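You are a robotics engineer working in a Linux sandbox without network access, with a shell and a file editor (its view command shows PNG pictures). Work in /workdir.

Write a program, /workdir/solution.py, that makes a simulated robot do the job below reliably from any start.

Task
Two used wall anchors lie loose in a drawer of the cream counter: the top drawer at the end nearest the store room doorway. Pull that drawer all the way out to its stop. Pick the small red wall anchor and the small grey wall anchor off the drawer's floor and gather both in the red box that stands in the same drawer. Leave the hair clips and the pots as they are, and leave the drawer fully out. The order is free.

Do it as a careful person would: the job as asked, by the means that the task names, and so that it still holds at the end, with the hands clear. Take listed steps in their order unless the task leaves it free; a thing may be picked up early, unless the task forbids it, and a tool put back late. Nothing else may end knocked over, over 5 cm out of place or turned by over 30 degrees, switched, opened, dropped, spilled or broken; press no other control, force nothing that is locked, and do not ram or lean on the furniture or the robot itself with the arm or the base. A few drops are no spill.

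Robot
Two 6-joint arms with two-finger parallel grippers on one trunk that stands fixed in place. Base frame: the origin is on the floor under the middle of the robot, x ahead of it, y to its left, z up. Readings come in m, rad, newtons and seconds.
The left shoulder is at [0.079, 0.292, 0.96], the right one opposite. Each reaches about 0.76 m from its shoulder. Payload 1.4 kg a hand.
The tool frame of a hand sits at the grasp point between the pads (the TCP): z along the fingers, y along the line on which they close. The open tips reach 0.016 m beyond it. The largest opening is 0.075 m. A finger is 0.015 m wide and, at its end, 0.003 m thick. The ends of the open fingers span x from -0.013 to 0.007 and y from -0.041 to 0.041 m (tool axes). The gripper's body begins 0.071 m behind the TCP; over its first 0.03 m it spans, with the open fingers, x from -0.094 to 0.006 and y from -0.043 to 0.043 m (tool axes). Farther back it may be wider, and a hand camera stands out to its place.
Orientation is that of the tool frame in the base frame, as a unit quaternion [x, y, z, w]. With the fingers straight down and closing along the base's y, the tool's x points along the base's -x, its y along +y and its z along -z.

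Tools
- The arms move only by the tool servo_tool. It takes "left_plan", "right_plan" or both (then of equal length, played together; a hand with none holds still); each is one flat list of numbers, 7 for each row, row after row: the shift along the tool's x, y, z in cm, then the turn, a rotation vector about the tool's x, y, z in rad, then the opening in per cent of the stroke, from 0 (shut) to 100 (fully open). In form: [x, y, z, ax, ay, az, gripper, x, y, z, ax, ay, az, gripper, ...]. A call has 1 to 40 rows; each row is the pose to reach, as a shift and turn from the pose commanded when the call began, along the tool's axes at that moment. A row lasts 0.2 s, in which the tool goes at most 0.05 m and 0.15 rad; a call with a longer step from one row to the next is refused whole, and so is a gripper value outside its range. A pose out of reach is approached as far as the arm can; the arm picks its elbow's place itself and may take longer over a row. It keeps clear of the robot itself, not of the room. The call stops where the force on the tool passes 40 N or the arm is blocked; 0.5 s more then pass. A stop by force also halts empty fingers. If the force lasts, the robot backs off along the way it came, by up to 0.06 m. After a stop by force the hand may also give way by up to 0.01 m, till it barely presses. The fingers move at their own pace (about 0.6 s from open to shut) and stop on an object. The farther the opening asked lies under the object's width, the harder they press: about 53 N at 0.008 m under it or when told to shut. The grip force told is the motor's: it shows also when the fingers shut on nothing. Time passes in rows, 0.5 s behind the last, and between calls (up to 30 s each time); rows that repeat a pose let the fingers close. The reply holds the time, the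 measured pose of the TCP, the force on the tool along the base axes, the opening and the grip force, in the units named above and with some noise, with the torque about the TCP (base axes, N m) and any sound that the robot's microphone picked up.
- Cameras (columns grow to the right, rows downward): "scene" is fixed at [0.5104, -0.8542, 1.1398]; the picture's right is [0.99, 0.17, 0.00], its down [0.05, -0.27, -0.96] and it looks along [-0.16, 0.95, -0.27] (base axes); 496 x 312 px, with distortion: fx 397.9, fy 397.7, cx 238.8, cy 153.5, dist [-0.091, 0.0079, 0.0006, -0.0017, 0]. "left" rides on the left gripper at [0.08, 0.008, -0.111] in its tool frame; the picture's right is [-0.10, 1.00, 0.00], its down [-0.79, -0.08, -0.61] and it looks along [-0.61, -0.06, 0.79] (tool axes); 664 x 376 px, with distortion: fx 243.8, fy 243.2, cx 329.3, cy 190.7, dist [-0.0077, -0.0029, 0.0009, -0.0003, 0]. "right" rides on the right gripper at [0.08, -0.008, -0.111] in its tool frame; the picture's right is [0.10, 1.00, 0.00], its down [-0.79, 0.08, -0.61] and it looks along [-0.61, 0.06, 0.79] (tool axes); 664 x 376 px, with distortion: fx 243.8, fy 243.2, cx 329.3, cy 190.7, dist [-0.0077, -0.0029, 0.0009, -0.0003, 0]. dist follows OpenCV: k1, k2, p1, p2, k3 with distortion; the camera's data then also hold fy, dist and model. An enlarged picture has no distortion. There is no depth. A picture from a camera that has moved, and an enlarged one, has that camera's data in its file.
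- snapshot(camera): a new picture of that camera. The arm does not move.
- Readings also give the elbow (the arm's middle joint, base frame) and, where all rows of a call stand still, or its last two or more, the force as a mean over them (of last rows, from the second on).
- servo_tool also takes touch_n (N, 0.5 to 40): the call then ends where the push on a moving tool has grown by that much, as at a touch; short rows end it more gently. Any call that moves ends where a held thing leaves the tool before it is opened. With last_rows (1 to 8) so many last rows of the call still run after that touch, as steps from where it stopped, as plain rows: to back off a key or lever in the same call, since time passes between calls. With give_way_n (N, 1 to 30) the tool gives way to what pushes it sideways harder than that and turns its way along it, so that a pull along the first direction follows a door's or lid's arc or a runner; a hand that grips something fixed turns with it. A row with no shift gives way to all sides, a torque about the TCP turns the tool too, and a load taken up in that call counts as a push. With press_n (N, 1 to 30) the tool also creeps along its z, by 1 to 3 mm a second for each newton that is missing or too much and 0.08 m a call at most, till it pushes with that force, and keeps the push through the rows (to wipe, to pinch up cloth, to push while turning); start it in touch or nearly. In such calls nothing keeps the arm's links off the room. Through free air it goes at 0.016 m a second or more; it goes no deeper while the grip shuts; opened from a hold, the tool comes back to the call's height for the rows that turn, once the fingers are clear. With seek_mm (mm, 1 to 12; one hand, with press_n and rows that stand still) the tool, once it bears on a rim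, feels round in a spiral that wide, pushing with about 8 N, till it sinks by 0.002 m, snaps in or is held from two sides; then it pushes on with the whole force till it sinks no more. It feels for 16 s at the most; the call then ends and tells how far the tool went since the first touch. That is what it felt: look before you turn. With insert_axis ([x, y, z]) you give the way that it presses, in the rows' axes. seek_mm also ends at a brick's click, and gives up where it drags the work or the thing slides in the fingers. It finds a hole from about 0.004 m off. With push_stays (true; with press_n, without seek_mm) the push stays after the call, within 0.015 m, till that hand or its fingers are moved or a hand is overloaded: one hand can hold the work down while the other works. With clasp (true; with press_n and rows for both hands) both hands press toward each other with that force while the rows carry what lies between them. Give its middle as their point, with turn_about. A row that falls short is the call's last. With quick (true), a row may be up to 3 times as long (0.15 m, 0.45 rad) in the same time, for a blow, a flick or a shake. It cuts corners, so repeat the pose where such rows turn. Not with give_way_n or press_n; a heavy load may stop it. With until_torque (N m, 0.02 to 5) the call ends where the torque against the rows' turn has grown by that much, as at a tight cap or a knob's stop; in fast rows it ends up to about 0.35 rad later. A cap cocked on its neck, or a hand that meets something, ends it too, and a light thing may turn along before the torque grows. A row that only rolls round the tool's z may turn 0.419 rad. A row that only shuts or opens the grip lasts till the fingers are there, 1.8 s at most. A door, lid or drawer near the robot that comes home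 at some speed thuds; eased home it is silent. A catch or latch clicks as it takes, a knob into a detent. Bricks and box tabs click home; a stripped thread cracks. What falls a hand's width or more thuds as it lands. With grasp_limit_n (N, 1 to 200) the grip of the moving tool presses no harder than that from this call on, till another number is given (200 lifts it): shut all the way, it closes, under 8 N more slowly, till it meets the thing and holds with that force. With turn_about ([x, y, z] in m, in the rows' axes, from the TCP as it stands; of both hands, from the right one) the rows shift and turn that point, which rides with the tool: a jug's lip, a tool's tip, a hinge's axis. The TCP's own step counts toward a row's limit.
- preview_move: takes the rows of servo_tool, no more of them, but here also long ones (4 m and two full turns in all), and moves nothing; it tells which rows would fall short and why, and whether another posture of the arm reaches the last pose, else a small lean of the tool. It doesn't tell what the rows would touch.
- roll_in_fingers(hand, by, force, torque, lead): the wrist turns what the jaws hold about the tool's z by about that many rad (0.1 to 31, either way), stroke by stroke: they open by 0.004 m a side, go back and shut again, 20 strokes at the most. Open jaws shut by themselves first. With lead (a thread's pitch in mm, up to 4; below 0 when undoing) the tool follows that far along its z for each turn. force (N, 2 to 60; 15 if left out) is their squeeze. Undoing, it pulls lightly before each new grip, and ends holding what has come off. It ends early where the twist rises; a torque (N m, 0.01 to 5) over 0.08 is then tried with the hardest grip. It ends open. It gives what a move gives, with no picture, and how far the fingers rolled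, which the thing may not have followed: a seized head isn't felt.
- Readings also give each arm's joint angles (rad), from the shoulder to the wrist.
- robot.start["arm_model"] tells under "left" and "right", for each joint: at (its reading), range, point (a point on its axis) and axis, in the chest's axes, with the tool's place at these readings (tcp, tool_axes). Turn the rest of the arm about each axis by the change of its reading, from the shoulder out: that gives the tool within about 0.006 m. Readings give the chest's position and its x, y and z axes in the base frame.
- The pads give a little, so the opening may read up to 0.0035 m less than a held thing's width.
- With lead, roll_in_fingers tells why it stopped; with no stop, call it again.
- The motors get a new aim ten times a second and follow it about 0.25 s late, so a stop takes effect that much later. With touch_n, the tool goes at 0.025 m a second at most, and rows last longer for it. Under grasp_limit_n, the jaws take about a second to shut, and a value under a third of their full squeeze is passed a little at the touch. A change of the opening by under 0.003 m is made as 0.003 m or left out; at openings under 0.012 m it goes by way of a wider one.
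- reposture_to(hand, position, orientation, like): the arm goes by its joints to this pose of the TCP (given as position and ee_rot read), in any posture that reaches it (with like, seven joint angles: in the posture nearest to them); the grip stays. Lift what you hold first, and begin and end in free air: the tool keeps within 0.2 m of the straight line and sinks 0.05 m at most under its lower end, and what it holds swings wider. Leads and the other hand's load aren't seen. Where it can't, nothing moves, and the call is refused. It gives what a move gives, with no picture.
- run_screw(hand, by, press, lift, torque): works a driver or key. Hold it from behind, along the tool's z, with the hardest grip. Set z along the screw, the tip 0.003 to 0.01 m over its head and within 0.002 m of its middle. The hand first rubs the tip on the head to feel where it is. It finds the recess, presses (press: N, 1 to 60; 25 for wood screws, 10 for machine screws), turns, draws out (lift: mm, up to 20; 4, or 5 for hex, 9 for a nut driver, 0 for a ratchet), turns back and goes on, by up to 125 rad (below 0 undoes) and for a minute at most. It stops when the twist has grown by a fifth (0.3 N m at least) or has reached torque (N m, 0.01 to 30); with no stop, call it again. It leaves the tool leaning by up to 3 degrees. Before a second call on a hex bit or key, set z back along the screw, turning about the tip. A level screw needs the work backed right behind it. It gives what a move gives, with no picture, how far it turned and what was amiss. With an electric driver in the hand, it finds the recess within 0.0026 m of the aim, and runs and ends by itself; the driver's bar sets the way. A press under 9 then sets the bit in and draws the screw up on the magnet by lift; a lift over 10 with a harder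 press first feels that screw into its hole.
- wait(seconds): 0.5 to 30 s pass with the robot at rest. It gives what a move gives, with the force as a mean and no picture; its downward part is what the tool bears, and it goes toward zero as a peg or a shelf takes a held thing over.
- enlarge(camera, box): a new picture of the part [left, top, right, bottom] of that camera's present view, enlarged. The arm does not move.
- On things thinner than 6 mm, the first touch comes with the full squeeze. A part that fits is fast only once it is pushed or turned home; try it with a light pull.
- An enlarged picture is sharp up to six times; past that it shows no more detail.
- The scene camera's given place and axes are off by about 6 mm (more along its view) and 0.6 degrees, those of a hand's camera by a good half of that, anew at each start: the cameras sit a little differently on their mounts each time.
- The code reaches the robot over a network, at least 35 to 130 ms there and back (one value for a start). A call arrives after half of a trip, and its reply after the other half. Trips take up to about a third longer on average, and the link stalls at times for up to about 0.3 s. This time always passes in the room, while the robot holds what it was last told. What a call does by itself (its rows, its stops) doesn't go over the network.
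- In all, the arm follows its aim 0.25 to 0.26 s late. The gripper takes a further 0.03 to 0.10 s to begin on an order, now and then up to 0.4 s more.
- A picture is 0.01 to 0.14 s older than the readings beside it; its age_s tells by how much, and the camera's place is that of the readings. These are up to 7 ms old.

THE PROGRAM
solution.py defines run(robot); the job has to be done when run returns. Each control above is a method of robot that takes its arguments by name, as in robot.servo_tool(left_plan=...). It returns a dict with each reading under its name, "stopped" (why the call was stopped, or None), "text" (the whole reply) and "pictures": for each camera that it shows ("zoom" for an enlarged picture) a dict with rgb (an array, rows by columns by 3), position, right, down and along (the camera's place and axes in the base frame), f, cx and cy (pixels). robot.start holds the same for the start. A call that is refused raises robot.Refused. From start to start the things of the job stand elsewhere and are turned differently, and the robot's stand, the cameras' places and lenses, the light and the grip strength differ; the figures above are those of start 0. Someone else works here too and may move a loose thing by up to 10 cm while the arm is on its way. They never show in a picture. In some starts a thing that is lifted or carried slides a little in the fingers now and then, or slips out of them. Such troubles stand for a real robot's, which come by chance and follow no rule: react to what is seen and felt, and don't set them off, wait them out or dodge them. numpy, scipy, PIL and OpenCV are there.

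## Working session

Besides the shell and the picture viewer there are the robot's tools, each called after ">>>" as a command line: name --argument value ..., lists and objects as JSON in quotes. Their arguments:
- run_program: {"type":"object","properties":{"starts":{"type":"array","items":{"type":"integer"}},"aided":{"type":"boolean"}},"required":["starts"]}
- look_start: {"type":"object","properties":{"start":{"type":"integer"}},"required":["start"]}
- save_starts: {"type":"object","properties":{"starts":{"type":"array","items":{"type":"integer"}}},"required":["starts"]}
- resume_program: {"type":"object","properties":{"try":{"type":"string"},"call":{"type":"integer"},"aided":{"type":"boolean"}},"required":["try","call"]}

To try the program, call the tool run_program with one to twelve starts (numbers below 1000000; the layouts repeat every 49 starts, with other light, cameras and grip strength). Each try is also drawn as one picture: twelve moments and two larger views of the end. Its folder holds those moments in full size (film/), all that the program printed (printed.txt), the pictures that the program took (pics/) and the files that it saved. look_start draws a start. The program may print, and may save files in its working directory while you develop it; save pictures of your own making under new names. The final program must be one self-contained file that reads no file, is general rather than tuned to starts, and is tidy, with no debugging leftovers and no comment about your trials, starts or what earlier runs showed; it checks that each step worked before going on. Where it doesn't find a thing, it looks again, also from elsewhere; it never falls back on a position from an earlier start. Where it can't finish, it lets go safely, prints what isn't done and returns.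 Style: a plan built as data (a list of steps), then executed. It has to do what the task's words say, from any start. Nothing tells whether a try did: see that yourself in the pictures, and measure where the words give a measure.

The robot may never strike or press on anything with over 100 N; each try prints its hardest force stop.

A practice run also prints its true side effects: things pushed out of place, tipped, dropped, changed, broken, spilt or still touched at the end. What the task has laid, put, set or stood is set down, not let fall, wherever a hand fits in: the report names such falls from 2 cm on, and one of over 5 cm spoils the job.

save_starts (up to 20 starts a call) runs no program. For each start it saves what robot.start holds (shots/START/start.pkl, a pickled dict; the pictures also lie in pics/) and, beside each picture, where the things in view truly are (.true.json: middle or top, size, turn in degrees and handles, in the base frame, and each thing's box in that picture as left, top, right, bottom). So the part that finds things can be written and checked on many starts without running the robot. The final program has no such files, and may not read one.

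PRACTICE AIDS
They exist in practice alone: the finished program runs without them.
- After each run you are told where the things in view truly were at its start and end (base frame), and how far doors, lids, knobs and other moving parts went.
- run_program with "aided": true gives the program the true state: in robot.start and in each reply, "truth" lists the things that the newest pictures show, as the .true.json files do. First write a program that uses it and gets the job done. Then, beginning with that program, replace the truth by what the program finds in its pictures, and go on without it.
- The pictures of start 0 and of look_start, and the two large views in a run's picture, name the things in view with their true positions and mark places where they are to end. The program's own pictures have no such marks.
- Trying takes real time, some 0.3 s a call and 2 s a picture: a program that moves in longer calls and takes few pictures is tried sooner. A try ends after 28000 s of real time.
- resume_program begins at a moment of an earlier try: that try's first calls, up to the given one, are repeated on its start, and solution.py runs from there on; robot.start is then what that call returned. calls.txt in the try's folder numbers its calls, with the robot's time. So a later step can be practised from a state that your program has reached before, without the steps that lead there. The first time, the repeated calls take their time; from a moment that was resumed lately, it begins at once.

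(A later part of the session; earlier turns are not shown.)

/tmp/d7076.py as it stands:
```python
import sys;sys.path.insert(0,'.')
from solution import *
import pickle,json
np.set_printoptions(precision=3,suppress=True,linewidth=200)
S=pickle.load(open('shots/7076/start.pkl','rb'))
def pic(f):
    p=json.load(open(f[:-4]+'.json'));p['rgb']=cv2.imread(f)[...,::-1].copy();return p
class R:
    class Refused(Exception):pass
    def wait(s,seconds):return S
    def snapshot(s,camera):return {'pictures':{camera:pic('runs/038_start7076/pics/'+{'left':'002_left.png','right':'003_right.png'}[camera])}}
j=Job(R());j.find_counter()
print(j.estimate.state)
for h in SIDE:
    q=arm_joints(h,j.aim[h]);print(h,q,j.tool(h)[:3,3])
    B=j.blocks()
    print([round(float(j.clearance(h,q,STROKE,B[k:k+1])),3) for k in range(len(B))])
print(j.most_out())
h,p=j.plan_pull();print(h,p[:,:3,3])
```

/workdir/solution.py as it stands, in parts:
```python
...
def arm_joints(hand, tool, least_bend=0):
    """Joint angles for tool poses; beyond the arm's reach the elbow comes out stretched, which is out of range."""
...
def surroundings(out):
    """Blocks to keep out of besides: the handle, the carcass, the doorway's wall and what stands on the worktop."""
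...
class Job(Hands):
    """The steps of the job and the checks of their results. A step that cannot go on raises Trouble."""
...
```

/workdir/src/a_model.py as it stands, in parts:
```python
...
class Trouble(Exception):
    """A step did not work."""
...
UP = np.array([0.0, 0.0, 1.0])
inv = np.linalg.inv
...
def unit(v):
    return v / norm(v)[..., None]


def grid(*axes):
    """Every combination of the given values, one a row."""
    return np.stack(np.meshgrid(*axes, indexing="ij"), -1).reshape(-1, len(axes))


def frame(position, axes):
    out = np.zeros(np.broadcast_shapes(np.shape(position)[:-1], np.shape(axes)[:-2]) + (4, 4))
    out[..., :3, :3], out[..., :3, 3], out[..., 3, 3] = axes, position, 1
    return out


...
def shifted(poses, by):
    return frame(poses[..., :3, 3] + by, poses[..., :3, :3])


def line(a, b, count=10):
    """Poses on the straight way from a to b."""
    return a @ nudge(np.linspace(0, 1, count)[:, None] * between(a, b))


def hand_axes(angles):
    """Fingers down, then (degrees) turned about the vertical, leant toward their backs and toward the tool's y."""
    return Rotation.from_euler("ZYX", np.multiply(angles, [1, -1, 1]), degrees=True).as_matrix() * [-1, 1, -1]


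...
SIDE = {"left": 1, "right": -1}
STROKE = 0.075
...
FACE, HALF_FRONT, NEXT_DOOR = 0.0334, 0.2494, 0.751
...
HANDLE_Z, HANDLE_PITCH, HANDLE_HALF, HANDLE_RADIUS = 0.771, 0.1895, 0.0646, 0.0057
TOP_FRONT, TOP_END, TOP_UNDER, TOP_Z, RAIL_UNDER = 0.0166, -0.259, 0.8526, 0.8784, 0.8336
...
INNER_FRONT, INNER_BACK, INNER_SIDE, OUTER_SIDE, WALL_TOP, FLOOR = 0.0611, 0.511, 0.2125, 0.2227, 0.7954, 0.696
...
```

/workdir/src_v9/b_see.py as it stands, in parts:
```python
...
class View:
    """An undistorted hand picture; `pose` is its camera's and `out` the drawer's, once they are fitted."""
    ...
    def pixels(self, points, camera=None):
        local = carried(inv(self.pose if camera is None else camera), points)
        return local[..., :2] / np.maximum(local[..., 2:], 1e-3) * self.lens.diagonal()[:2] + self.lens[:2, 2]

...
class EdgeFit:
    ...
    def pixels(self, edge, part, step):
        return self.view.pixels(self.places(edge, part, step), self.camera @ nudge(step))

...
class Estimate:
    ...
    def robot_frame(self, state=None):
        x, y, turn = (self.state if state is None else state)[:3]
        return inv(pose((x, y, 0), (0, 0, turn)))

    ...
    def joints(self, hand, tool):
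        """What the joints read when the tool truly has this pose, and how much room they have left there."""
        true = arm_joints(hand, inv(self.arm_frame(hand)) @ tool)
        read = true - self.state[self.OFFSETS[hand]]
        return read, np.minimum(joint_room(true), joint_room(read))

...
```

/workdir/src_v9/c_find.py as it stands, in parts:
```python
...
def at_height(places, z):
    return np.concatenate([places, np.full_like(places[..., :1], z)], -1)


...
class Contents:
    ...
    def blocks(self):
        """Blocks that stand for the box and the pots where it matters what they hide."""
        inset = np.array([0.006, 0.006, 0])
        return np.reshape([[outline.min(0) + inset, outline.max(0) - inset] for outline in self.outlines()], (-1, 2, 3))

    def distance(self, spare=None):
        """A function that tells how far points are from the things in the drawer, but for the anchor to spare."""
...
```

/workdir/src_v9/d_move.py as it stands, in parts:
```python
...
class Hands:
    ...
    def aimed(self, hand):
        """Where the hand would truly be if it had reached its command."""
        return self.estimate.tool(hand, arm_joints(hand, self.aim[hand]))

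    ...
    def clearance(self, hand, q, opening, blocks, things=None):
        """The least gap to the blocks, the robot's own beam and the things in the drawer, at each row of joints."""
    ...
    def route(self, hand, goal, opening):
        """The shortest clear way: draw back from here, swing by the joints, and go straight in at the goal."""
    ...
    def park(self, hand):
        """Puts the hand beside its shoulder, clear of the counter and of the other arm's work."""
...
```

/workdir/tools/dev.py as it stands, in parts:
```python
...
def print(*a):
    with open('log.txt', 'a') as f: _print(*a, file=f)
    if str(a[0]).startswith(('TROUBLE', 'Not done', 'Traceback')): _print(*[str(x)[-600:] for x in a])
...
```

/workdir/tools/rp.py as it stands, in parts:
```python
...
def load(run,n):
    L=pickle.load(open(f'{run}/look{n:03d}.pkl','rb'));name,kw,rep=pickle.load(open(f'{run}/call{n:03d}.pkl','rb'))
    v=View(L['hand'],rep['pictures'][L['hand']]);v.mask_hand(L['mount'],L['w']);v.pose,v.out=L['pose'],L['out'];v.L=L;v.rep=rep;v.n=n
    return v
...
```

View /workdir/runs/038_start7076/film.png

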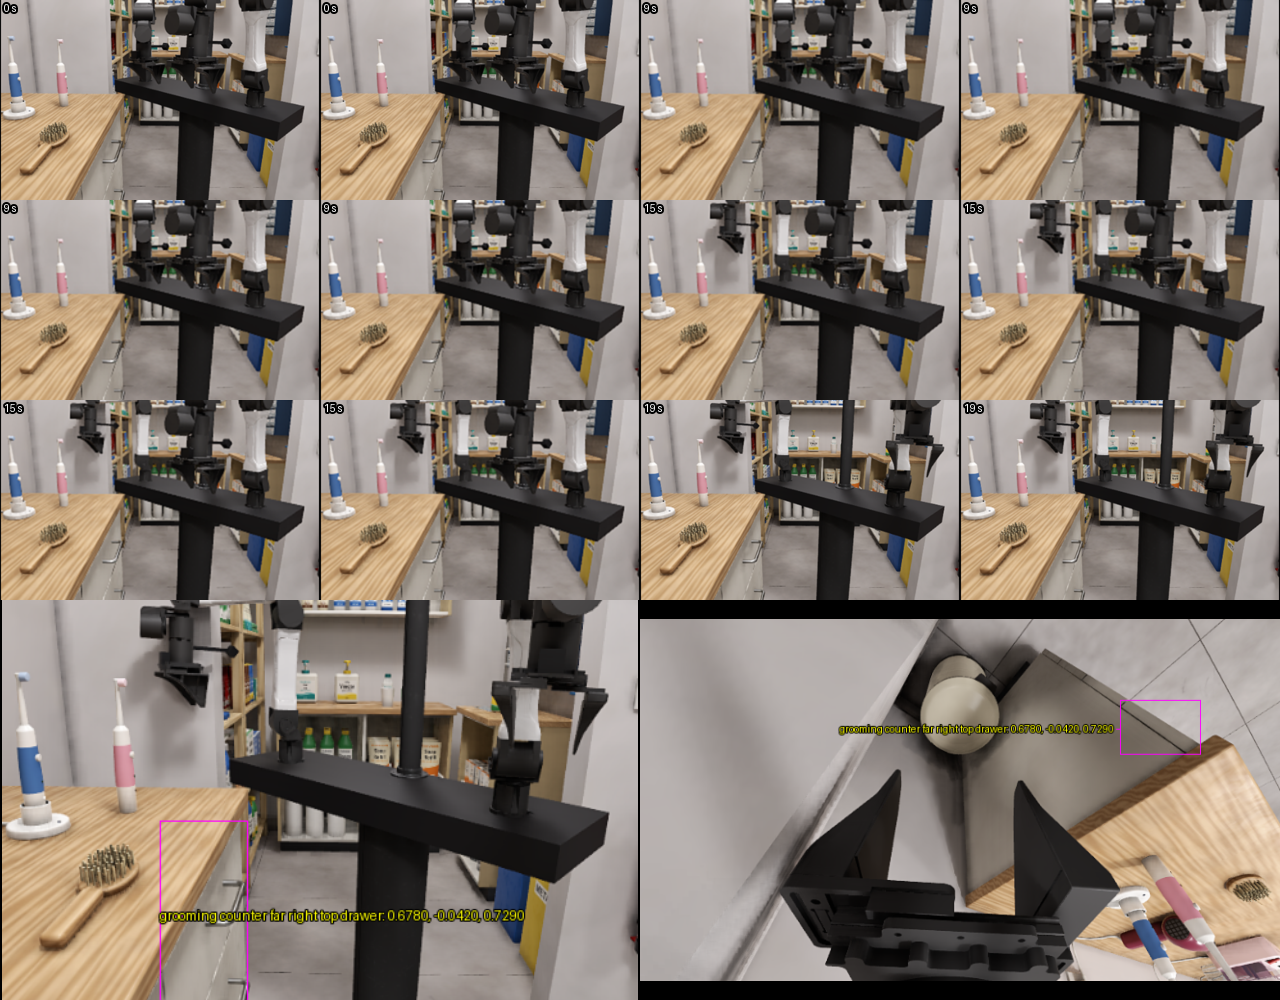

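```bash
cd /workdir && cat shots/7076/pics/000_scene.true.json | head -c 1500; echo; cat >> /tmp/d7076.py <<'E'
hand='right'
tries = grid([0.2, 0.26, 0.14], [0.42, 0.36, 0.5])
goals = j.estimate.robot_frame() @ frame(np.c_[tries * [1, SIDE[hand]], np.full(len(tries), 1.03)], hand_axes([20 * SIDE[hand], 5, 0]))
q, room = j.estimate.joints(hand, goals)
print(np.c_[tries,goals[:,:3,3],room,j.clearance(hand,q,STROKE,j.blocks())])
E
python /tmp/d7076.py | tail -9; python - <<'E'
import json
for f in ['runs/038_start7076/pics/003_right.json']:
    print(json.load(open(f)))
E
```

```text
{"time_s": 0.0, "things": [{"name": "grooming counter far right top drawer", "centre": [0.678, -0.042, 0.729], "handles": [[0.527, 0.11, 0.771]], "moves": "slides", "axis": [-0.71, 0.71, 0.0], "now": 0.0, "shut_open": [0.0, 0.39], "box": [123, 172, 191, 323]}, {"name": "pink toothbrush button", "centre": [0.584, -0.089, 0.975], "handles": [[0.582, -0.087, 0.975]], "moves": "slides", "axis": [0.71, -0.71, 0.0], "now": -0.0, "shut_open": [0.0, 0.003]}, {"name": "electric toothbrush", "centre": [0.594, -0.099, 0.988], "size": [0.03, 0.03, 0.215], "yaw": -135.0, "tilt": 0, "foot_top_z": [0.88, 1.095], "box": [86, 61, 106, 167]}, {"name": "hair brush", "centre": [0.758, 0.179, 0.895], "size": [0.195, 0.062, 0.03], "yaw": -133.0, "tilt": 0, "foot_top_z": [0.88, 0.91], "box": [28, 190, 108, 273]}]}
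[[ 0.2    0.42   0.139 -0.61   1.03   0.025 -0.289]
 [ 0.2    0.36   0.096 -0.568  1.03  -0.005 -0.247]
 [ 0.2    0.5    0.196 -0.666  1.03   0.044 -0.346]
 [ 0.26   0.42   0.181 -0.567  1.03   0.055 -0.302]
 [ 0.26   0.36   0.139 -0.525  1.03   0.048 -0.26 ]
 [ 0.26   0.5    0.238 -0.623  1.03   0.041 -0.361]
 [ 0.14   0.42   0.097 -0.653  1.03  -0.035 -0.246]
 [ 0.14   0.36   0.054 -0.611  1.03  -0.098 -0.205]
 [ 0.14   0.5    0.154 -0.709  1.03   0.024 -0.305]]
{'position': [0.1908, -0.0401, 1.0477], 'right': [-0.0996, 0.9951, -0.0062], 'down': [0.7848, 0.0823, 0.6142], 'along': [0.6117, 0.0564, -0.7892], 'f': 243.8, 'cx': 329.3, 'cy': 190.7, 'fy': 243.2, 'dist': [-0.0077, -0.0029, 0.0009, -0.0003, 0], 'model': 'radial', 'age_s': 0.025}
```

```bash
cd /workdir && python - <<'E'
import cv2,numpy as np,glob
A=[cv2.imread(p) for p in ['runs/038_start7076/pics/003_right.png','runs/038_start7076/pics/002_left.png']]
r=glob.glob('runs/*start7027')[0]
F=sorted(glob.glob(r+'/film/*.png'));print(F)
B=[cv2.resize(cv2.imread(p),(664,376)) for p in (F[1],F[-1])]
cv2.imwrite('view/a.png',np.vstack([np.hstack(A),np.hstack(B)]))
E
```

```text
['runs/033_start7027/film/00_0s.png', 'runs/033_start7027/film/01_25s.png', 'runs/033_start7027/film/02_40s.png', 'runs/033_start7027/film/03_63s.png', 'runs/033_start7027/film/04_81s.png', 'runs/033_start7027/film/05_106s.png', 'runs/033_start7027/film/06_121s.png', 'runs/033_start7027/film/07_148s.png', 'runs/033_start7027/film/08_251s.png', 'runs/033_start7027/film/09_356s.png', 'runs/033_start7027/film/10_401s.png', 'runs/033_start7027/film/11_461s.png']
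```

View /workdir/view/a.png

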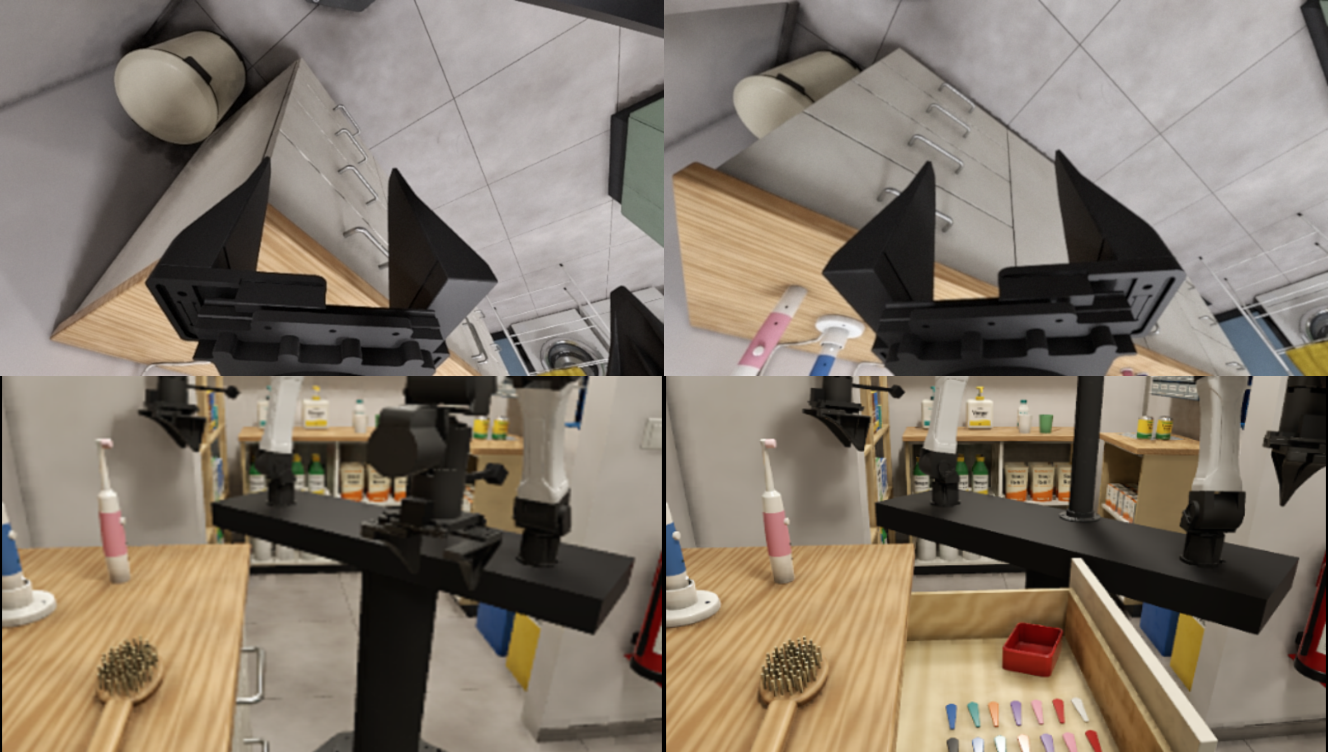

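```bash
cd /workdir && cat > /tmp/parks.py <<'E'
import sys;sys.path.insert(0,'.')
from solution import *
import pickle,json
np.set_printoptions(precision=3,suppress=True,linewidth=200)
def job(s):
    S=pickle.load(open(f'shots/{s}/start.pkl','rb'))
    class R:
        class Refused(Exception):pass
        def wait(s,seconds):return S
    j=Job(R())
    T=[t for c in('scene','left','right') for t in json.load(open(f'shots/{s}/pics/000_{c}.true.json'))['things'] if 'far right top drawer' in t['name']][0]
    j.estimate.state[:3]=*T['handles'][0][:2],np.arctan2(-T['axis'][1],-T['axis'][0])
    return j
if __name__=='__main__':
  for s in range(49):
    j=job(s);row=[]
    for out in 0,0.39:
      j.estimate.state[3]=out
      for hand in SIDE:
        tries = grid([0.2, 0.26, 0.14], [0.42, 0.36, 0.5])
        goals = j.estimate.robot_frame() @ frame(np.c_[tries * [1, SIDE[hand]], np.full(len(tries), 1.03)], hand_axes([20 * SIDE[hand], 5, 0]))
        q, room = j.estimate.joints(hand, goals)
        gaps = np.minimum(j.clearance(hand, q, STROKE, j.blocks()), 0.05)
        k=(gaps - (room < 0.05)).argmax()
        row.append('%s %s g%.3f r%.2f at %s'%(hand[0],tries[k],gaps[k],room[k],goals[k,:2,3]))
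    print(s,j.estimate.state[:3]*[1,1,57.3],*row[:2], 'start gaps',[round(float(j.clearance(h,arm_joints(h,j.aim[h]),STROKE,surroundings(0))),3) for h in SIDE])
E
python /tmp/parks.py
```

```text
0 [ 0.595  0.05  -0.   ] l [0.2  0.42] g0.050 r0.06 at [-0.395  0.37 ] r [0.2  0.42] g0.050 r0.06 at [-0.395 -0.47 ] start gaps [0.188, 0.166]
1 [ 0.645  0.1   -0.   ] l [0.2  0.42] g0.050 r0.06 at [-0.445  0.32 ] r [0.2  0.42] g0.050 r0.06 at [-0.445 -0.52 ] start gaps [0.184, 0.129]
2 [ 0.545  0.    -0.   ] l [0.2  0.42] g0.050 r0.06 at [-0.345  0.42 ] r [0.2  0.42] g0.050 r0.06 at [-0.345 -0.42 ] start gaps [0.159, 0.075]
3 [ 0.645  0.05  -0.   ] l [0.2  0.42] g0.050 r0.06 at [-0.445  0.37 ] r [0.2  0.42] g0.050 r0.06 at [-0.445 -0.47 ] start gaps [0.199, 0.16]
4 [ 0.527  0.173 45.003] l [0.2  0.42] g0.050 r0.06 at [-0.057  0.406] r [0.2  0.42] g0.050 r0.06 at [-0.651 -0.188] start gaps [0.006, 0.156]
5 [ 0.545  0.05  -0.   ] l [0.2  0.42] g0.050 r0.06 at [-0.345  0.37 ] r [0.2  0.42] g0.050 r0.06 at [-0.345 -0.47 ] start gaps [0.152, 0.132]
6 [ 0.595  0.05  -0.   ] l [0.2  0.42] g0.050 r0.06 at [-0.395  0.37 ] r [0.2  0.42] g0.050 r0.06 at [-0.395 -0.47 ] start gaps [0.16, 0.152]
7 [ 0.595  0.05  -0.   ] l [0.2  0.42] g0.050 r0.06 at [-0.395  0.37 ] r [0.2  0.42] g0.050 r0.06 at [-0.395 -0.47 ] start gaps [0.172, 0.159]
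8 [ 0.645  0.05  -0.   ] l [0.2  0.42] g0.050 r0.06 at [-0.445  0.37 ] r [0.2  0.42] g0.050 r0.06 at [-0.445 -0.47 ] start gaps [0.167, 0.151]
9 [ 0.595  0.05  -0.   ] l [0.2  0.42] g0.050 r0.06 at [-0.395  0.37 ] r [0.2  0.42] g0.050 r0.06 at [-0.395 -0.47 ] start gaps [0.148, 0.173]
10 [ 0.595  0.05  -0.   ] l [0.2  0.42] g0.050 r0.06 at [-0.395  0.37 ] r [0.2  0.42] g0.050 r0.06 at [-0.395 -0.47 ] start gaps [0.162, 0.148]
11 [ 0.595  0.05  -0.   ] l [0.2  0.42] g0.050 r0.06 at [-0.395  0.37 ] r [0.2  0.42] g0.050 r0.06 at [-0.395 -0.47 ] start gaps [0.18, 0.165]
12 [ 0.645  0.1   -0.   ] l [0.2  0.42] g0.050 r0.06 at [-0.445  0.32 ] r [0.2  0.42] g0.050 r0.06 at [-0.445 -0.52 ] start gaps [0.175, 0.147]
13 [ 0.595  0.05  -0.   ] l [0.2  0.42] g0.050 r0.06 at [-0.395  0.37 ] r [0.2  0.42] g0.050 r0.06 at [-0.395 -0.47 ] start gaps [0.136, 0.148]
14 [ 0.645  0.05  -0.   ] l [0.2  0.42] g0.050 r0.06 at [-0.445  0.37 ] r [0.2  0.42] g0.050 r0.06 at [-0.445 -0.47 ] start gaps [0.15, 0.169]
15 [ 0.645  0.    -0.   ] l [0.2  0.42] g0.050 r0.06 at [-0.445  0.42 ] r [0.2  0.42] g0.050 r0.06 at [-0.445 -0.42 ] start gaps [0.162, 0.152]
16 [ 0.645  0.05  -0.   ] l [0.2  0.42] g0.050 r0.06 at [-0.445  0.37 ] r [0.2  0.42] g0.050 r0.06 at [-0.445 -0.47 ] start gaps [0.129, 0.165]
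17 [ 0.595  0.05  -0.   ] l [0.2  0.42] g0.050 r0.06 at [-0.395  0.37 ] r [0.2  0.42] g0.050 r0.06 at [-0.395 -0.47 ] start gaps [0.158, 0.134]
18 [ 0.595  0.    -0.   ] l [0.2  0.42] g0.050 r0.06 at [-0.395  0.42 ] r [0.2  0.42] g0.050 r0.06 at [-0.395 -0.42 ] start gaps [0.157, 0.149]
19 [ 0.595  0.1   -0.   ] l [0.2  0.42] g0.050 r0.06 at [-0.395  0.32 ] r [0.2  0.42] g0.050 r0.06 at [-0.395 -0.52 ] start gaps [0.167, 0.137]
20 [  0.527   0.11  -45.003] l [0.2  0.42] g0.050 r0.06 at [-0.45  -0.012] r [0.26 0.36] g-0.259 r0.08 at [ 0.144 -0.521] start gaps [0.184, -0.028]
21 [ 0.595  0.05  -0.   ] l [0.2  0.42] g0.050 r0.06 at [-0.395  0.37 ] r [0.2  0.42] g0.050 r0.06 at [-0.395 -0.47 ] start gaps [0.172, 0.148]
22 [ 0.595  0.    -0.   ] l [0.2  0.42] g0.050 r0.06 at [-0.395  0.42 ] r [0.2  0.42] g0.050 r0.06 at [-0.395 -0.42 ] start gaps [0.192, 0.162]
23 [ 0.545  0.1   -0.   ] l [0.2  0.42] g0.050 r0.06 at [-0.345  0.32 ] r [0.2  0.42] g0.050 r0.06 at [-0.345 -0.52 ] start gaps [0.16, 0.112]
24 [ 0.595  0.05  -0.   ] l [0.2  0.42] g0.050 r0.06 at [-0.395  0.37 ] r [0.2  0.42] g0.050 r0.06 at [-0.395 -0.47 ] start gaps [0.152, 0.141]
25 [ 0.545  0.    -0.   ] l [0.2  0.42] g0.050 r0.06 at [-0.345  0.42 ] r [0.2  0.42] g0.050 r0.06 at [-0.345 -0.42 ] start gaps [0.136, 0.094]
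26 [ 0.645  0.1   -0.   ] l [0.2  0.42] g0.050 r0.06 at [-0.445  0.32 ] r [0.2  0.42] g0.050 r0.06 at [-0.445 -0.52 ] start gaps [0.163, 0.142]
27 [ 0.595  0.    -0.   ] l [0.2  0.42] g0.050 r0.06 at [-0.395  0.42 ] r [0.2  0.42] g0.050 r0.06 at [-0.395 -0.42 ] start gaps [0.137, 0.13]
28 [ 0.645  0.1   -0.   ] l [0.2  0.42] g0.050 r0.06 at [-0.445  0.32 ] r [0.2  0.42] g0.050 r0.06 at [-0.445 -0.52 ] start gaps [0.201, 0.166]
29 [ 0.545  0.    -0.   ] l [0.2  0.42] g0.050 r0.06 at [-0.345  0.42 ] r [0.2  0.42] g0.050 r0.06 at [-0.345 -0.42 ] start gaps [0.164, 0.088]
30 [ 0.645  0.05  -0.   ] l [0.2  0.42] g0.050 r0.06 at [-0.445  0.37 ] r [0.2  0.42] g0.050 r0.06 at [-0.445 -0.47 ] start gaps [0.135, 0.139]
31 [ 0.595  0.05  -0.   ] l [0.2  0.42] g0.050 r0.06 at [-0.395  0.37 ] r [0.2  0.42] g0.050 r0.06 at [-0.395 -0.47 ] start gaps [0.143, 0.158]
32 [ 0.595  0.05  -0.   ] l [0.2  0.42] g0.050 r0.06 at [-0.395  0.37 ] r [0.2  0.42] g0.050 r0.06 at [-0.395 -0.47 ] start gaps [0.185, 0.162]
33 [ 0.595  0.05  -0.   ] l [0.2  0.42] g0.050 r0.06 at [-0.395  0.37 ] r [0.2  0.42] g0.050 r0.06 at [-0.395 -0.47 ] start gaps [0.143, 0.104]
34 [ 0.645  0.    -0.   ] l [0.2  0.42] g0.050 r0.06 at [-0.445  0.42 ] r [0.2  0.42] g0.050 r0.06 at [-0.445 -0.42 ] start gaps [0.122, 0.126]
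35 [ 0.645  0.    -0.   ] l [0.2  0.42] g0.050 r0.06 at [-0.445  0.42 ] r [0.2  0.42] g0.050 r0.06 at [-0.445 -0.42 ] start gaps [0.116, 0.176]
36 [ 0.645  0.    -0.   ] l [0.2  0.42] g0.050 r0.06 at [-0.445  0.42 ] r [0.2  0.42] g0.050 r0.06 at [-0.445 -0.42 ] start gaps [0.193, 0.161]
37 [ 0.645  0.05  -0.   ] l [0.2  0.42] g0.050 r0.06 at [-0.445  0.37 ] r [0.2  0.42] g0.050 r0.06 at [-0.445 -0.47 ] start gaps [0.191, 0.14]
38 [ 0.595  0.    -0.   ] l [0.2  0.42] g0.050 r0.06 at [-0.395  0.42 ] r [0.2  0.42] g0.050 r0.06 at [-0.395 -0.42 ] start gaps [0.138, 0.099]
39 [ 0.545  0.05  -0.   ] l [0.2  0.42] g0.050 r0.06 at [-0.345  0.37 ] r [0.2  0.42] g0.050 r0.06 at [-0.345 -0.47 ] start gaps [0.132, 0.12]
40 [ 0.645  0.    -0.   ] l [0.2  0.42] g0.050 r0.06 at [-0.445  0.42 ] r [0.2  0.42] g0.050 r0.06 at [-0.445 -0.42 ] start gaps [0.15, 0.161]
41 [ 0.645  0.05  -0.   ] l [0.2  0.42] g0.050 r0.06 at [-0.445  0.37 ] r [0.2  0.42] g0.050 r0.06 at [-0.445 -0.47 ] start gaps [0.166, 0.153]
42 [ 0.645  0.1   -0.   ] l [0.2  0.42] g0.050 r0.06 at [-0.445  0.32 ] r [0.2  0.42] g0.050 r0.06 at [-0.445 -0.52 ] start gaps [0.178, 0.154]
43 [ 0.595  0.1   -0.   ] l [0.2  0.42] g0.050 r0.06 at [-0.395  0.32 ] r [0.2  0.42] g0.050 r0.06 at [-0.395 -0.52 ] start gaps [0.167, 0.152]
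44 [ 0.645  0.05  -0.   ] l [0.2  0.42] g0.050 r0.06 at [-0.445  0.37 ] r [0.2  0.42] g0.050 r0.06 at [-0.445 -0.47 ] start gaps [0.163, 0.151]
45 [ 0.595  0.05  -0.   ] l [0.2  0.42] g0.050 r0.06 at [-0.395  0.37 ] r [0.2  0.42] g0.050 r0.06 at [-0.395 -0.47 ] start gaps [0.125, 0.054]
46 [ 0.595  0.    -0.   ] l [0.2  0.42] g0.050 r0.06 at [-0.395  0.42 ] r [0.2  0.42] g0.050 r0.06 at [-0.395 -0.42 ] start gaps [0.147, 0.162]
47 [ 0.545  0.05  -0.   ] l [0.2  0.42] g0.050 r0.06 at [-0.345  0.37 ] r [0.2  0.42] g0.050 r0.06 at [-0.345 -0.47 ] start gaps [0.186, 0.128]
48 [ 0.545  0.1   -0.   ] l [0.2  0.42] g0.050 r0.06 at [-0.345  0.32 ] r [0.2  0.42] g0.050 r0.06 at [-0.345 -0.52 ] start gaps [0.16, 0.11]
```

```bash
cd /workdir && cat > /tmp/wall.py <<'E'
exec(open('/tmp/d7076.py').read().split('print(j.estimate.state)')[0])
X,Y=np.arange(-0.8,1.0,0.003),np.arange(-1.4,0.4,0.003)
P=at_height(grid(X,Y).reshape(len(X),len(Y),2),0.0)
out=[]
for h in 'right','left':
    v=j.last_view[h]
    im=cv2.remap(v.rgb[...,::-1].copy(),v.pixels(P).astype(np.float32),None,cv2.INTER_LINEAR)
    for y in np.arange(-1.4,.4,.1):
        c=int((y+1.4)/.003);cv2.line(im,(c,0),(c,12),(0,255,255));cv2.putText(im,'%.1f'%y,(c-10,24),0,.33,(0,255,255))
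    for x in np.arange(-.8,1,.1):
        c=int((x+.8)/.003);cv2.line(im,(0,c),(12,c),(0,255,255));cv2.putText(im,'%.1f'%x,(14,c+4),0,.33,(0,255,255))
    out.append(im)
cv2.imwrite('view/a.png',np.hstack(out))
E
python /tmp/wall.py
```

```text
(no output)
```

View /workdir/view/a.png

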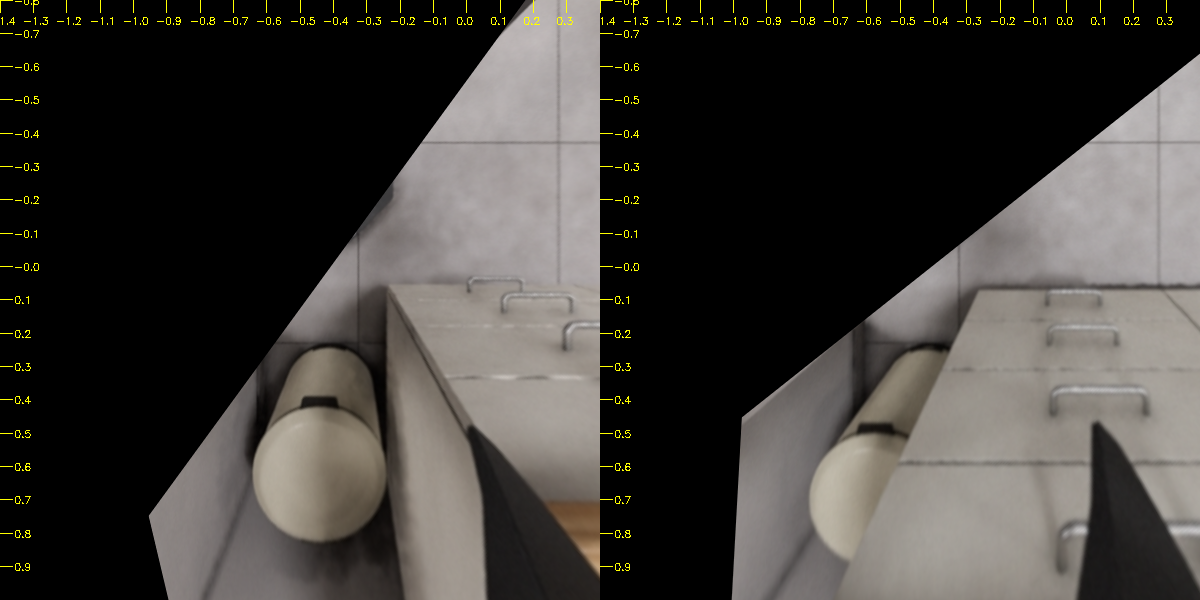

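```bash
cd /workdir && cp -r src src_v10 && grep -n "0.29, 2\]" -B6 -A3 src/a_model.py && cat tools/final.sh && cat > /tmp/parks2.py <<'E'
import sys;sys.path.insert(0,'/tmp')
from parks import *
import solution
def surroundings(out):
    return np.array([[[-out - HANDLE_RADIUS, -HANDLE_HALF, HANDLE_Z - HANDLE_RADIUS],
                      [FACE - out, HANDLE_HALF, HANDLE_Z + HANDLE_RADIUS]],
                     [[FACE, OUTER_SIDE, 0], [1, 2, TOP_Z]], [[FACE, -1, 0], [1, -OUTER_SIDE, TOP_Z]],
                     [[FACE, -1, RAIL_UNDER], [1, 2, TOP_Z]], [[0.12, -1, 0], [1, -0.59, 2]],
                     [[0.07, -0.3, TOP_Z], [1, 2, 0.96]], [[0.16, -0.3, TOP_Z], [1, 2, 1.15]]])
solution.surroundings=surroundings
j=job(20);hand='right'
tries = grid([0.2, 0.26, 0.14,0.32], [0.42, 0.36, 0.5,0.3,0.24])
goals = j.estimate.robot_frame() @ frame(np.c_[tries * [1, SIDE[hand]], np.full(len(tries), 1.03)], hand_axes([20 * SIDE[hand], 5, 0]))
q, room = j.estimate.joints(hand, goals)
print(np.c_[tries,goals[:,:3,3],room,j.clearance(hand,q,STROKE,j.blocks()),j.clearance(hand,q,STROKE,np.array([[[.2,-1,0],[1,-.62,2]]]))])
E
python /tmp/parks2.py
```

```text
215-
216-def surroundings(out):
217-    """Blocks to keep out of besides: the handle, the carcass, the doorway's wall and what stands on the worktop."""
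218-    return np.array([[[-out - HANDLE_RADIUS, -HANDLE_HALF, HANDLE_Z - HANDLE_RADIUS],
219-                      [FACE - out, HANDLE_HALF, HANDLE_Z + HANDLE_RADIUS]],
220-                     [[FACE, OUTER_SIDE, 0], [1, 2, TOP_Z]], [[FACE, -1, 0], [1, -OUTER_SIDE, TOP_Z]],
221:                     [[FACE, -1, RAIL_UNDER], [1, 2, TOP_Z]], [[-0.02, -1, 0], [1, -0.29, 2]],
222-                     [[0.07, -1, TOP_Z], [1, 2, 0.96]], [[0.16, -1, TOP_Z], [1, 2, 1.15]]])
223-
224-
#!/bin/bash
# the clean program
cd /workdir; cat src/[a-y]_*.py | grep -v '# DEV$' | python -c "import sys;open('solution.py','w').write(sys.stdin.read().rstrip()+'\n')"
[[ 0.2    0.42   0.144 -0.606  1.03   0.062 -0.069 -0.024]
 [ 0.2    0.36   0.101 -0.564  1.03   0.032 -0.027  0.025]
 [ 0.2    0.5    0.2   -0.663  1.03   0.081 -0.126 -0.084]
 [ 0.2    0.3    0.059 -0.521  1.03   0.009  0.022  0.081]
 [ 0.2    0.24   0.016 -0.479  1.03   0.007  0.077  0.131]
 [ 0.26   0.42   0.186 -0.564  1.03   0.092 -0.041 -0.006]
 [ 0.26   0.36   0.144 -0.521  1.03   0.085  0.002  0.047]
 [ 0.26   0.5    0.243 -0.62   1.03   0.078 -0.097 -0.063]
 [ 0.26   0.3    0.101 -0.479  1.03   0.075  0.04   0.103]
 [ 0.26   0.24   0.059 -0.436  1.03   0.069  0.05   0.151]
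 [ 0.14   0.42   0.101 -0.648  1.03   0.002 -0.098 -0.029]
 [ 0.14   0.36   0.059 -0.606  1.03  -0.061 -0.042  0.016]
 [ 0.14   0.5    0.158 -0.705  1.03   0.061 -0.156 -0.089]
 [ 0.14   0.3    0.016 -0.564  1.03  -0.107  0.     0.081]
 [ 0.14   0.24  -0.026 -0.521  1.03  -0.102  0.058  0.129]
 [ 0.32   0.42   0.228 -0.521  1.03   0.081 -0.02   0.032]
 [ 0.32   0.36   0.186 -0.479  1.03   0.09   0.011  0.074]
 [ 0.32   0.5    0.285 -0.578  1.03   0.033 -0.06  -0.025]
 [ 0.32   0.3    0.144 -0.436  1.03   0.089  0.037  0.116]
 [ 0.32   0.24   0.101 -0.394  1.03   0.08   0.     0.148]]
```

```bash
cd /workdir && cat > /tmp/wall2.py <<'E'
import sys;sys.path.insert(0,'/tmp')
from parks import *
X,Y=np.arange(-1.4,0.6,0.004),np.arange(-1.6,0.4,0.004)
P=at_height(grid(X,Y).reshape(len(X),len(Y),2),0.0)
out=[];raw=[]
for s in 20,4:
    j=job(s);S=pickle.load(open(f'shots/{s}/start.pkl','rb'))
    v=View('left',S['pictures']['scene']);v.pose=j.estimate.robot_frame()@v.told
    im=cv2.remap(v.rgb[...,::-1].copy(),v.pixels(P).astype(np.float32),None,cv2.INTER_LINEAR)
    for y in np.arange(-1.6,.4,.2):
        c=int((y+1.6)/.004);cv2.line(im,(c,0),(c,12),(0,255,255));cv2.putText(im,'%.1f'%y,(c-10,24),0,.33,(0,255,255))
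    for x in np.arange(-1.4,.6,.2):
        c=int((x+1.4)/.004);cv2.line(im,(0,c),(12,c),(0,255,255));cv2.putText(im,'%.1f'%x,(14,c+4),0,.33,(0,255,255))
    out.append(im)
    r=v.rgb[...,::-1].copy()
    for x in np.arange(-1,.41,.1):
        p=v.pixels(np.array([[x,-.61,0.],[x,-.61,1.2]])).astype(int)
        if np.abs(p).max()<2000:
            cv2.line(r,tuple(map(int,p[0])),tuple(map(int,p[1])),(0,255,255));m=v.pixels(np.array([[x,-.61,.6+.1*(round(x*10)%2)]]))[0].astype(int);cv2.putText(r,'%.1f'%x,(int(m[0]),int(m[1])),0,.33,(0,0,255))
    raw.append(cv2.resize(r,(750,472)))
cv2.imwrite('view/a.png',np.hstack(raw))
E
python /tmp/wall2.py
```

```text
(no output)
```

View /workdir/view/a.png

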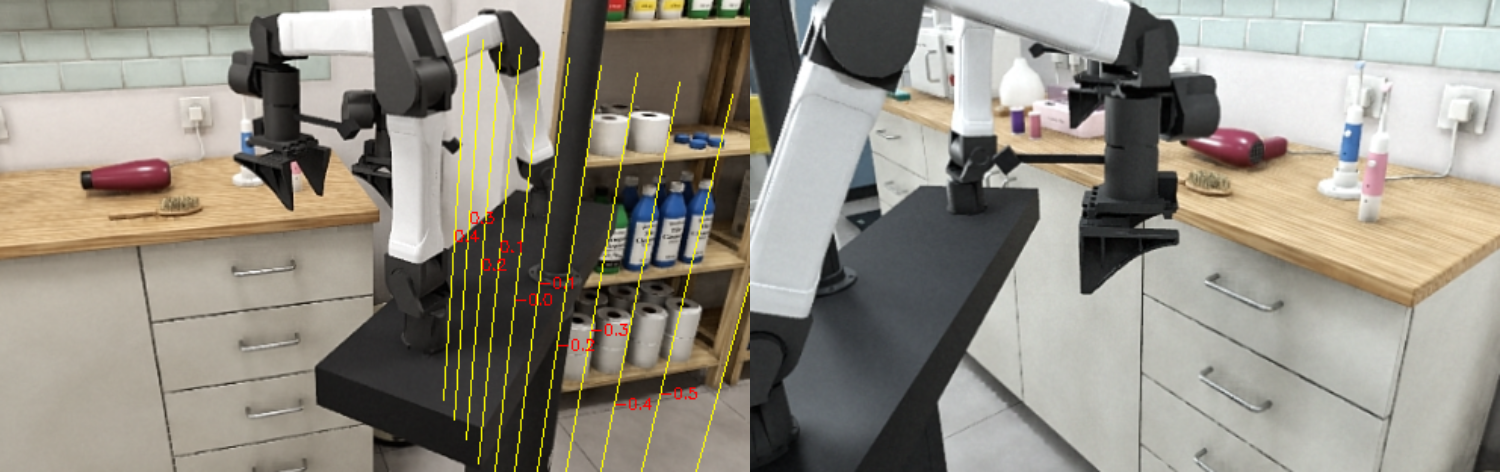

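```bash
cd /workdir && python - <<'E'
import sys;sys.path.insert(0,'tools'); from ed import sub
sub('a','''[[-0.02, -1, 0], [1, -0.29, 2]],
                     [[0.07, -1, TOP_Z], [1, 2, 0.96]], [[0.16, -1, TOP_Z], [1, 2, 1.15]]])''','''[[0.12, -1, 0], [1, -0.59, 2]],
                     [[0.07, -0.3, TOP_Z], [1, 2, 0.96]], [[0.16, -0.3, TOP_Z], [1, 2, 1.15]]])''')
sub('d','grid([0.2, 0.26, 0.14], [0.42, 0.36, 0.5])','grid([0.2, 0.26, 0.14], [0.42, 0.36, 0.5, 0.3, 0.24])')
E
tools/final.sh; diff final_v3.py solution.py; cp solution.py final_v4.py; md5sum solution.py; awk 'length>120' solution.py
```

```text
221,222c221,222
<                      [[FACE, -1, RAIL_UNDER], [1, 2, TOP_Z]], [[-0.02, -1, 0], [1, -0.29, 2]],
<                      [[0.07, -1, TOP_Z], [1, 2, 0.96]], [[0.16, -1, TOP_Z], [1, 2, 1.15]]])
---
>                      [[FACE, -1, RAIL_UNDER], [1, 2, TOP_Z]], [[0.12, -1, 0], [1, -0.59, 2]],
>                      [[0.07, -0.3, TOP_Z], [1, 2, 0.96]], [[0.16, -0.3, TOP_Z], [1, 2, 1.15]]])
1080c1080
<             tries = grid([0.2, 0.26, 0.14], [0.42, 0.36, 0.5])
---
>             tries = grid([0.2, 0.26, 0.14], [0.42, 0.36, 0.5, 0.3, 0.24])
5c1e998a45744cf47587b73ed370654a  solution.py
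```

>>> run_program --starts '[7076]'

```text
start 7076: the program ran to its end; ended at 18 s after 4 calls; force stops 0; side effects: countera was not taken as far as it goes; picture: runs/040_start7076/film.png
truly, at the start (base frame, m): grooming counter far right top drawer middle [0.678, -0.042, 0.729], slid to 0.0 (shut 0.0, open 0.39); pink toothbrush button middle [0.584, -0.089, 0.975], slid to -0.0 (shut 0.0, open 0.003); electric toothbrush middle [0.594, -0.099, 0.988], turned -135.0 degrees; hair brush middle [0.758, 0.179, 0.895], turned -133.0 degrees
truly, at the end (base frame, m): grooming counter far right top drawer middle [0.678, -0.042, 0.729], slid to 0.0 (shut 0.0, open 0.39); pink toothbrush button middle [0.584, -0.089, 0.975], slid to -0.0 (shut 0.0, open 0.003); electric toothbrush middle [0.594, -0.099, 0.988], turned -135.0 degrees
truly, parts that move: grooming counter far right top drawer slides from 0 (shut) to 390 (open) mm: 0 at the start, 0 to 0 on the way, 0 at the end; pink toothbrush button slides from 0 (shut) to 3 (open) mm: -0 at the start, -0 to -0 on the way, -0 at the end
Not done: pull the drawer out by its handle (no clear way for the right hand)
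Not done: bring the drawer to its stop (an earlier step failed)
Not done: put the red anchor in the box (an earlier step failed)
Not done: put the grey anchor in the box (an earlier step failed)
Not done: take the hands away (no clear way for the right hand)
```

```bash
cd /workdir && cat runs/040_start7076/calls.txt; cat > /tmp/r7076.py <<'E'
exec(open('/tmp/d7076.py').read().split('print(j.estimate.state)')[0].replace('038_','040_'))
hand='right'
tries = grid([0.2, 0.26, 0.14], [0.42, 0.36, 0.5, 0.3, 0.24])
goals = j.estimate.robot_frame() @ frame(np.c_[tries * [1, SIDE[hand]], np.full(len(tries), 1.03)], hand_axes([20 * SIDE[hand], 5, 0]))
q, room = j.estimate.joints(hand, goals)
gaps=np.minimum(j.clearance(hand,q,STROKE,j.blocks()),.05)
print(np.c_[tries,goals[:,:3,3],room,gaps])
goal=goals[(gaps-(room<.05)).argmax()]
blocks, things = j.blocks(), j.contents.distance()
for end in j.aimed(hand),goal:
    ways = [np.zeros(3)] + [length * way for length in (0.03, 0.07, 0.12, 0.18, 0.25) for way in (UP, -end[:3, 2], unit(UP + [-1, 0, 0]), unit(UP + [0.5, 0, 0]))]
    for way in ways:
        q, room = j.estimate.joints(hand, line(end, shifted(end, way), 8))
        print(way,'room',room[[0,-1]],j.clearance(hand, q, STROKE, blocks, things)[[0,-1]])
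a,b=j.estimate.joints(hand,j.aimed(hand))[0],j.estimate.joints(hand,goal)[0]
print(a,b);print(j.clearance(hand,np.linspace(a,b,20),STROKE,blocks,things))
E
python /tmp/r7076.py
```

```text
1 1.1 s wait
2 1.1 s snapshot
3 12.6 s snapshot
4 18.2 s servo_tool
[[ 0.2    0.42   0.139 -0.61   1.03   0.026 -0.07 ]
 [ 0.2    0.36   0.097 -0.568  1.03  -0.004 -0.027]
 [ 0.2    0.5    0.196 -0.666  1.03   0.045 -0.127]
 [ 0.2    0.3    0.054 -0.526  1.03  -0.027  0.019]
 [ 0.2    0.24   0.011 -0.484  1.03  -0.028  0.05 ]
 [ 0.26   0.42   0.181 -0.567  1.03   0.056 -0.044]
 [ 0.26   0.36   0.139 -0.525  1.03   0.049 -0.002]
 [ 0.26   0.5    0.238 -0.623  1.03   0.041 -0.1  ]
 [ 0.26   0.3    0.096 -0.483  1.03   0.039  0.04 ]
 [ 0.26   0.24   0.053 -0.441  1.03   0.033  0.05 ]
 [ 0.14   0.42   0.097 -0.653  1.03  -0.034 -0.101]
 [ 0.14   0.36   0.054 -0.611  1.03  -0.097 -0.044]
 [ 0.14   0.5    0.154 -0.709  1.03   0.025 -0.153]
 [ 0.14   0.3    0.012 -0.569  1.03  -0.141 -0.002]
 [ 0.14   0.24  -0.031 -0.527  1.03  -0.136  0.05 ]]
[0. 0. 0.] room [0.313 0.313] [0.062 0.062]
[0.   0.   0.03] room [0.313 0.195] [0.062 0.083]
[-0.    -0.001  0.03 ] room [0.313 0.197] [0.062 0.083]
[-0.021  0.     0.021] room [0.313 0.226] [0.062 0.092]
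[0.013 0.    0.027] room [0.313 0.209] [0.062 0.072]
[0.   0.   0.07] room [0.313 0.028] [0.062 0.117]
[-0.001 -0.003  0.07 ] room [0.313 0.034] [0.062 0.117]
[-0.049  0.     0.049] room [0.313 0.103] [0.062 0.113]
[0.031 0.    0.063] room [0.313 0.062] [0.062 0.091]
[0.   0.   0.12] room [ 0.313 -0.218] [0.062 0.138]
[-0.001 -0.006  0.12 ] room [ 0.313 -0.202] [0.062 0.139]
[-0.085  0.     0.085] room [ 0.313 -0.075] [0.062 0.133]
[0.054 0.    0.107] room [ 0.313 -0.149] [0.062 0.084]
[0.   0.   0.18] room [ 0.313 -0.639] [0.062 0.14 ]
[-0.002 -0.009  0.18 ] room [ 0.313 -0.65 ] [0.062 0.143]
[-0.127  0.     0.127] room [ 0.313 -0.43 ] [0.062 0.168]
[0.08  0.    0.161] room [ 0.313 -0.607] [0.062 0.06 ]
[0.   0.   0.25] room [ 0.313 -0.716] [0.062 0.144]
[-0.003 -0.012  0.25 ] room [ 0.313 -0.732] [0.062 0.148]
[-0.177  0.     0.177] room [ 0.313 -0.578] [0.062 0.183]
[0.112 0.    0.224] room [ 0.313 -0.673] [0.062 0.045]
[0. 0. 0.] room [0.056 0.056] [-0.044 -0.044]
[0.   0.   0.03] room [ 0.056 -0.066] [-0.044 -0.044]
[-0.002 -0.001  0.03 ] room [ 0.056 -0.066] [-0.044 -0.045]
[-0.021  0.     0.021] room [ 0.056 -0.035] [-0.044 -0.044]
[0.013 0.    0.027] room [ 0.056 -0.054] [-0.044 -0.044]
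[0.   0.   0.07] room [ 0.056 -0.241] [-0.044 -0.044]
[-0.006 -0.003  0.07 ] room [ 0.056 -0.239] [-0.044 -0.047]
[-0.049  0.     0.049] room [ 0.056 -0.163] [-0.044 -0.037]
[0.031 0.    0.063] room [ 0.056 -0.222] [-0.044 -0.044]
[0.   0.   0.12] room [ 0.056 -0.516] [-0.044 -0.044]
[-0.009 -0.005  0.12 ] room [ 0.056 -0.5  ] [-0.044 -0.049]
[-0.085  0.     0.085] room [ 0.056 -0.333] [-0.044 -0.027]
[0.054 0.    0.107] room [ 0.056 -0.564] [-0.044 -0.05 ]
[0.   0.   0.18] room [ 0.056 -0.866] [-0.044 -0.048]
[-0.014 -0.007  0.179] room [ 0.056 -0.892] [-0.044 -0.054]
[-0.127  0.     0.127] room [ 0.056 -0.557] [-0.044 -0.015]
[0.08  0.    0.161] room [ 0.056 -0.729] [-0.044 -0.053]
[0.   0.   0.25] room [ 0.056 -0.916] [-0.044 -0.047]
[-0.02  -0.009  0.249] room [ 0.056 -0.948] [-0.044 -0.048]
[-0.177  0.     0.177] room [ 0.056 -0.884] [-0.044  0.005]
[0.112 0.    0.224] room [ 0.056 -0.743] [-0.044 -0.057]
[0.813 0.383 1.538 1.222 1.578 0.811] [-0.533 -0.032  1.657  1.479  1.551 -0.138]
[ 0.062  0.048  0.041  0.029  0.023  0.016  0.009 -0.015 -0.029 -0.031 -0.019  0.002  0.023  0.03   0.021  0.013 -0.001 -0.014 -0.026 -0.044]
```

```bash
cd /workdir && python - <<'E'
import sys;sys.path.insert(0,'tools'); from ed import sub
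sub('d','''            tries = grid([0.2, 0.26, 0.14], [0.42, 0.36, 0.5, 0.3, 0.24])
            goals = self.estimate.robot_frame() @ frame(
                np.c_[tries * [1, SIDE[hand]], np.full(len(tries), 1.03)], hand_axes([20 * SIDE[hand], 5, 0]))
            q, room = self.estimate.joints(hand, goals)
            gaps = np.minimum(self.clearance(hand, q, STROKE, self.blocks()), 0.05)
            self.travel(hand, goals[(gaps - (room < 0.05)).argmax()], speed=0.2)
''','''            places = grid([0.2, 0.26, 0.14], [0.42, 0.36, 0.3, 0.24], [1.03, 1.0, 0.97]) * [1, SIDE[hand], 1]
            goals = self.estimate.robot_frame() @ frame(places, hand_axes([20 * SIDE[hand], 5, 0]))
            q, room = self.estimate.joints(hand, goals)
            gaps = np.minimum(self.clearance(hand, q, STROKE, self.blocks()), 0.05) * (room > 0.05)
            if gaps.max() < 0.02:
                raise Trouble(f"no clear place for the {hand} hand")
            self.travel(hand, goals[gaps.argmax()], speed=0.2)
''')
E
tools/final.sh; cat > /tmp/parks3.py <<'E'
import sys;sys.path.insert(0,'/tmp')
from parks import *
from collections import Counter
rng=np.random.default_rng(0);C=Counter()
for s in list(range(49))+[20]*10+[4]*10:
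  for k in range(4):
    j=job(s)
    for h in SIDE: j.estimate.state[j.estimate.OFFSETS[h]]=rng.normal(0,.03,6)
    for h in SIDE:
        def travel(hand,goal,speed):
            legs=j.route(hand,goal,STROKE)
            C[(s if s in(4,20) else 'n',hand,tuple(np.round((inv(j.estimate.robot_frame())@goal)[:3,3],2).tolist()))]+=1
        j.travel=travel
        try:j.park(h)
        except Trouble as t:C[(s,str(t))]+=1
for k in sorted(C,key=str):print(k,C[k])
E
python /tmp/parks3.py
```

```text
('n', 'left', (0.2, 0.42, 1.0)) 63
('n', 'left', (0.2, 0.42, 1.03)) 125
('n', 'right', (0.2, -0.42, 1.0)) 73
('n', 'right', (0.2, -0.42, 1.03)) 115
(20, 'left', (0.2, 0.42, 1.0)) 19
(20, 'left', (0.2, 0.42, 1.03)) 25
(20, 'right', (0.2, -0.24, 1.0)) 44
(4, 'left', (0.2, 0.42, 1.0)) 14
(4, 'left', (0.2, 0.42, 1.03)) 30
(4, 'right', (0.2, -0.42, 1.0)) 18
(4, 'right', (0.2, -0.42, 1.03)) 26
```

```bash
cd /workdir && cp solution.py final_v4.py; md5sum solution.py; awk 'length>120' solution.py; python -c "import solution"
```

```text
aec7611cc4c68688b35251dcf8bed9a7  solution.py
```

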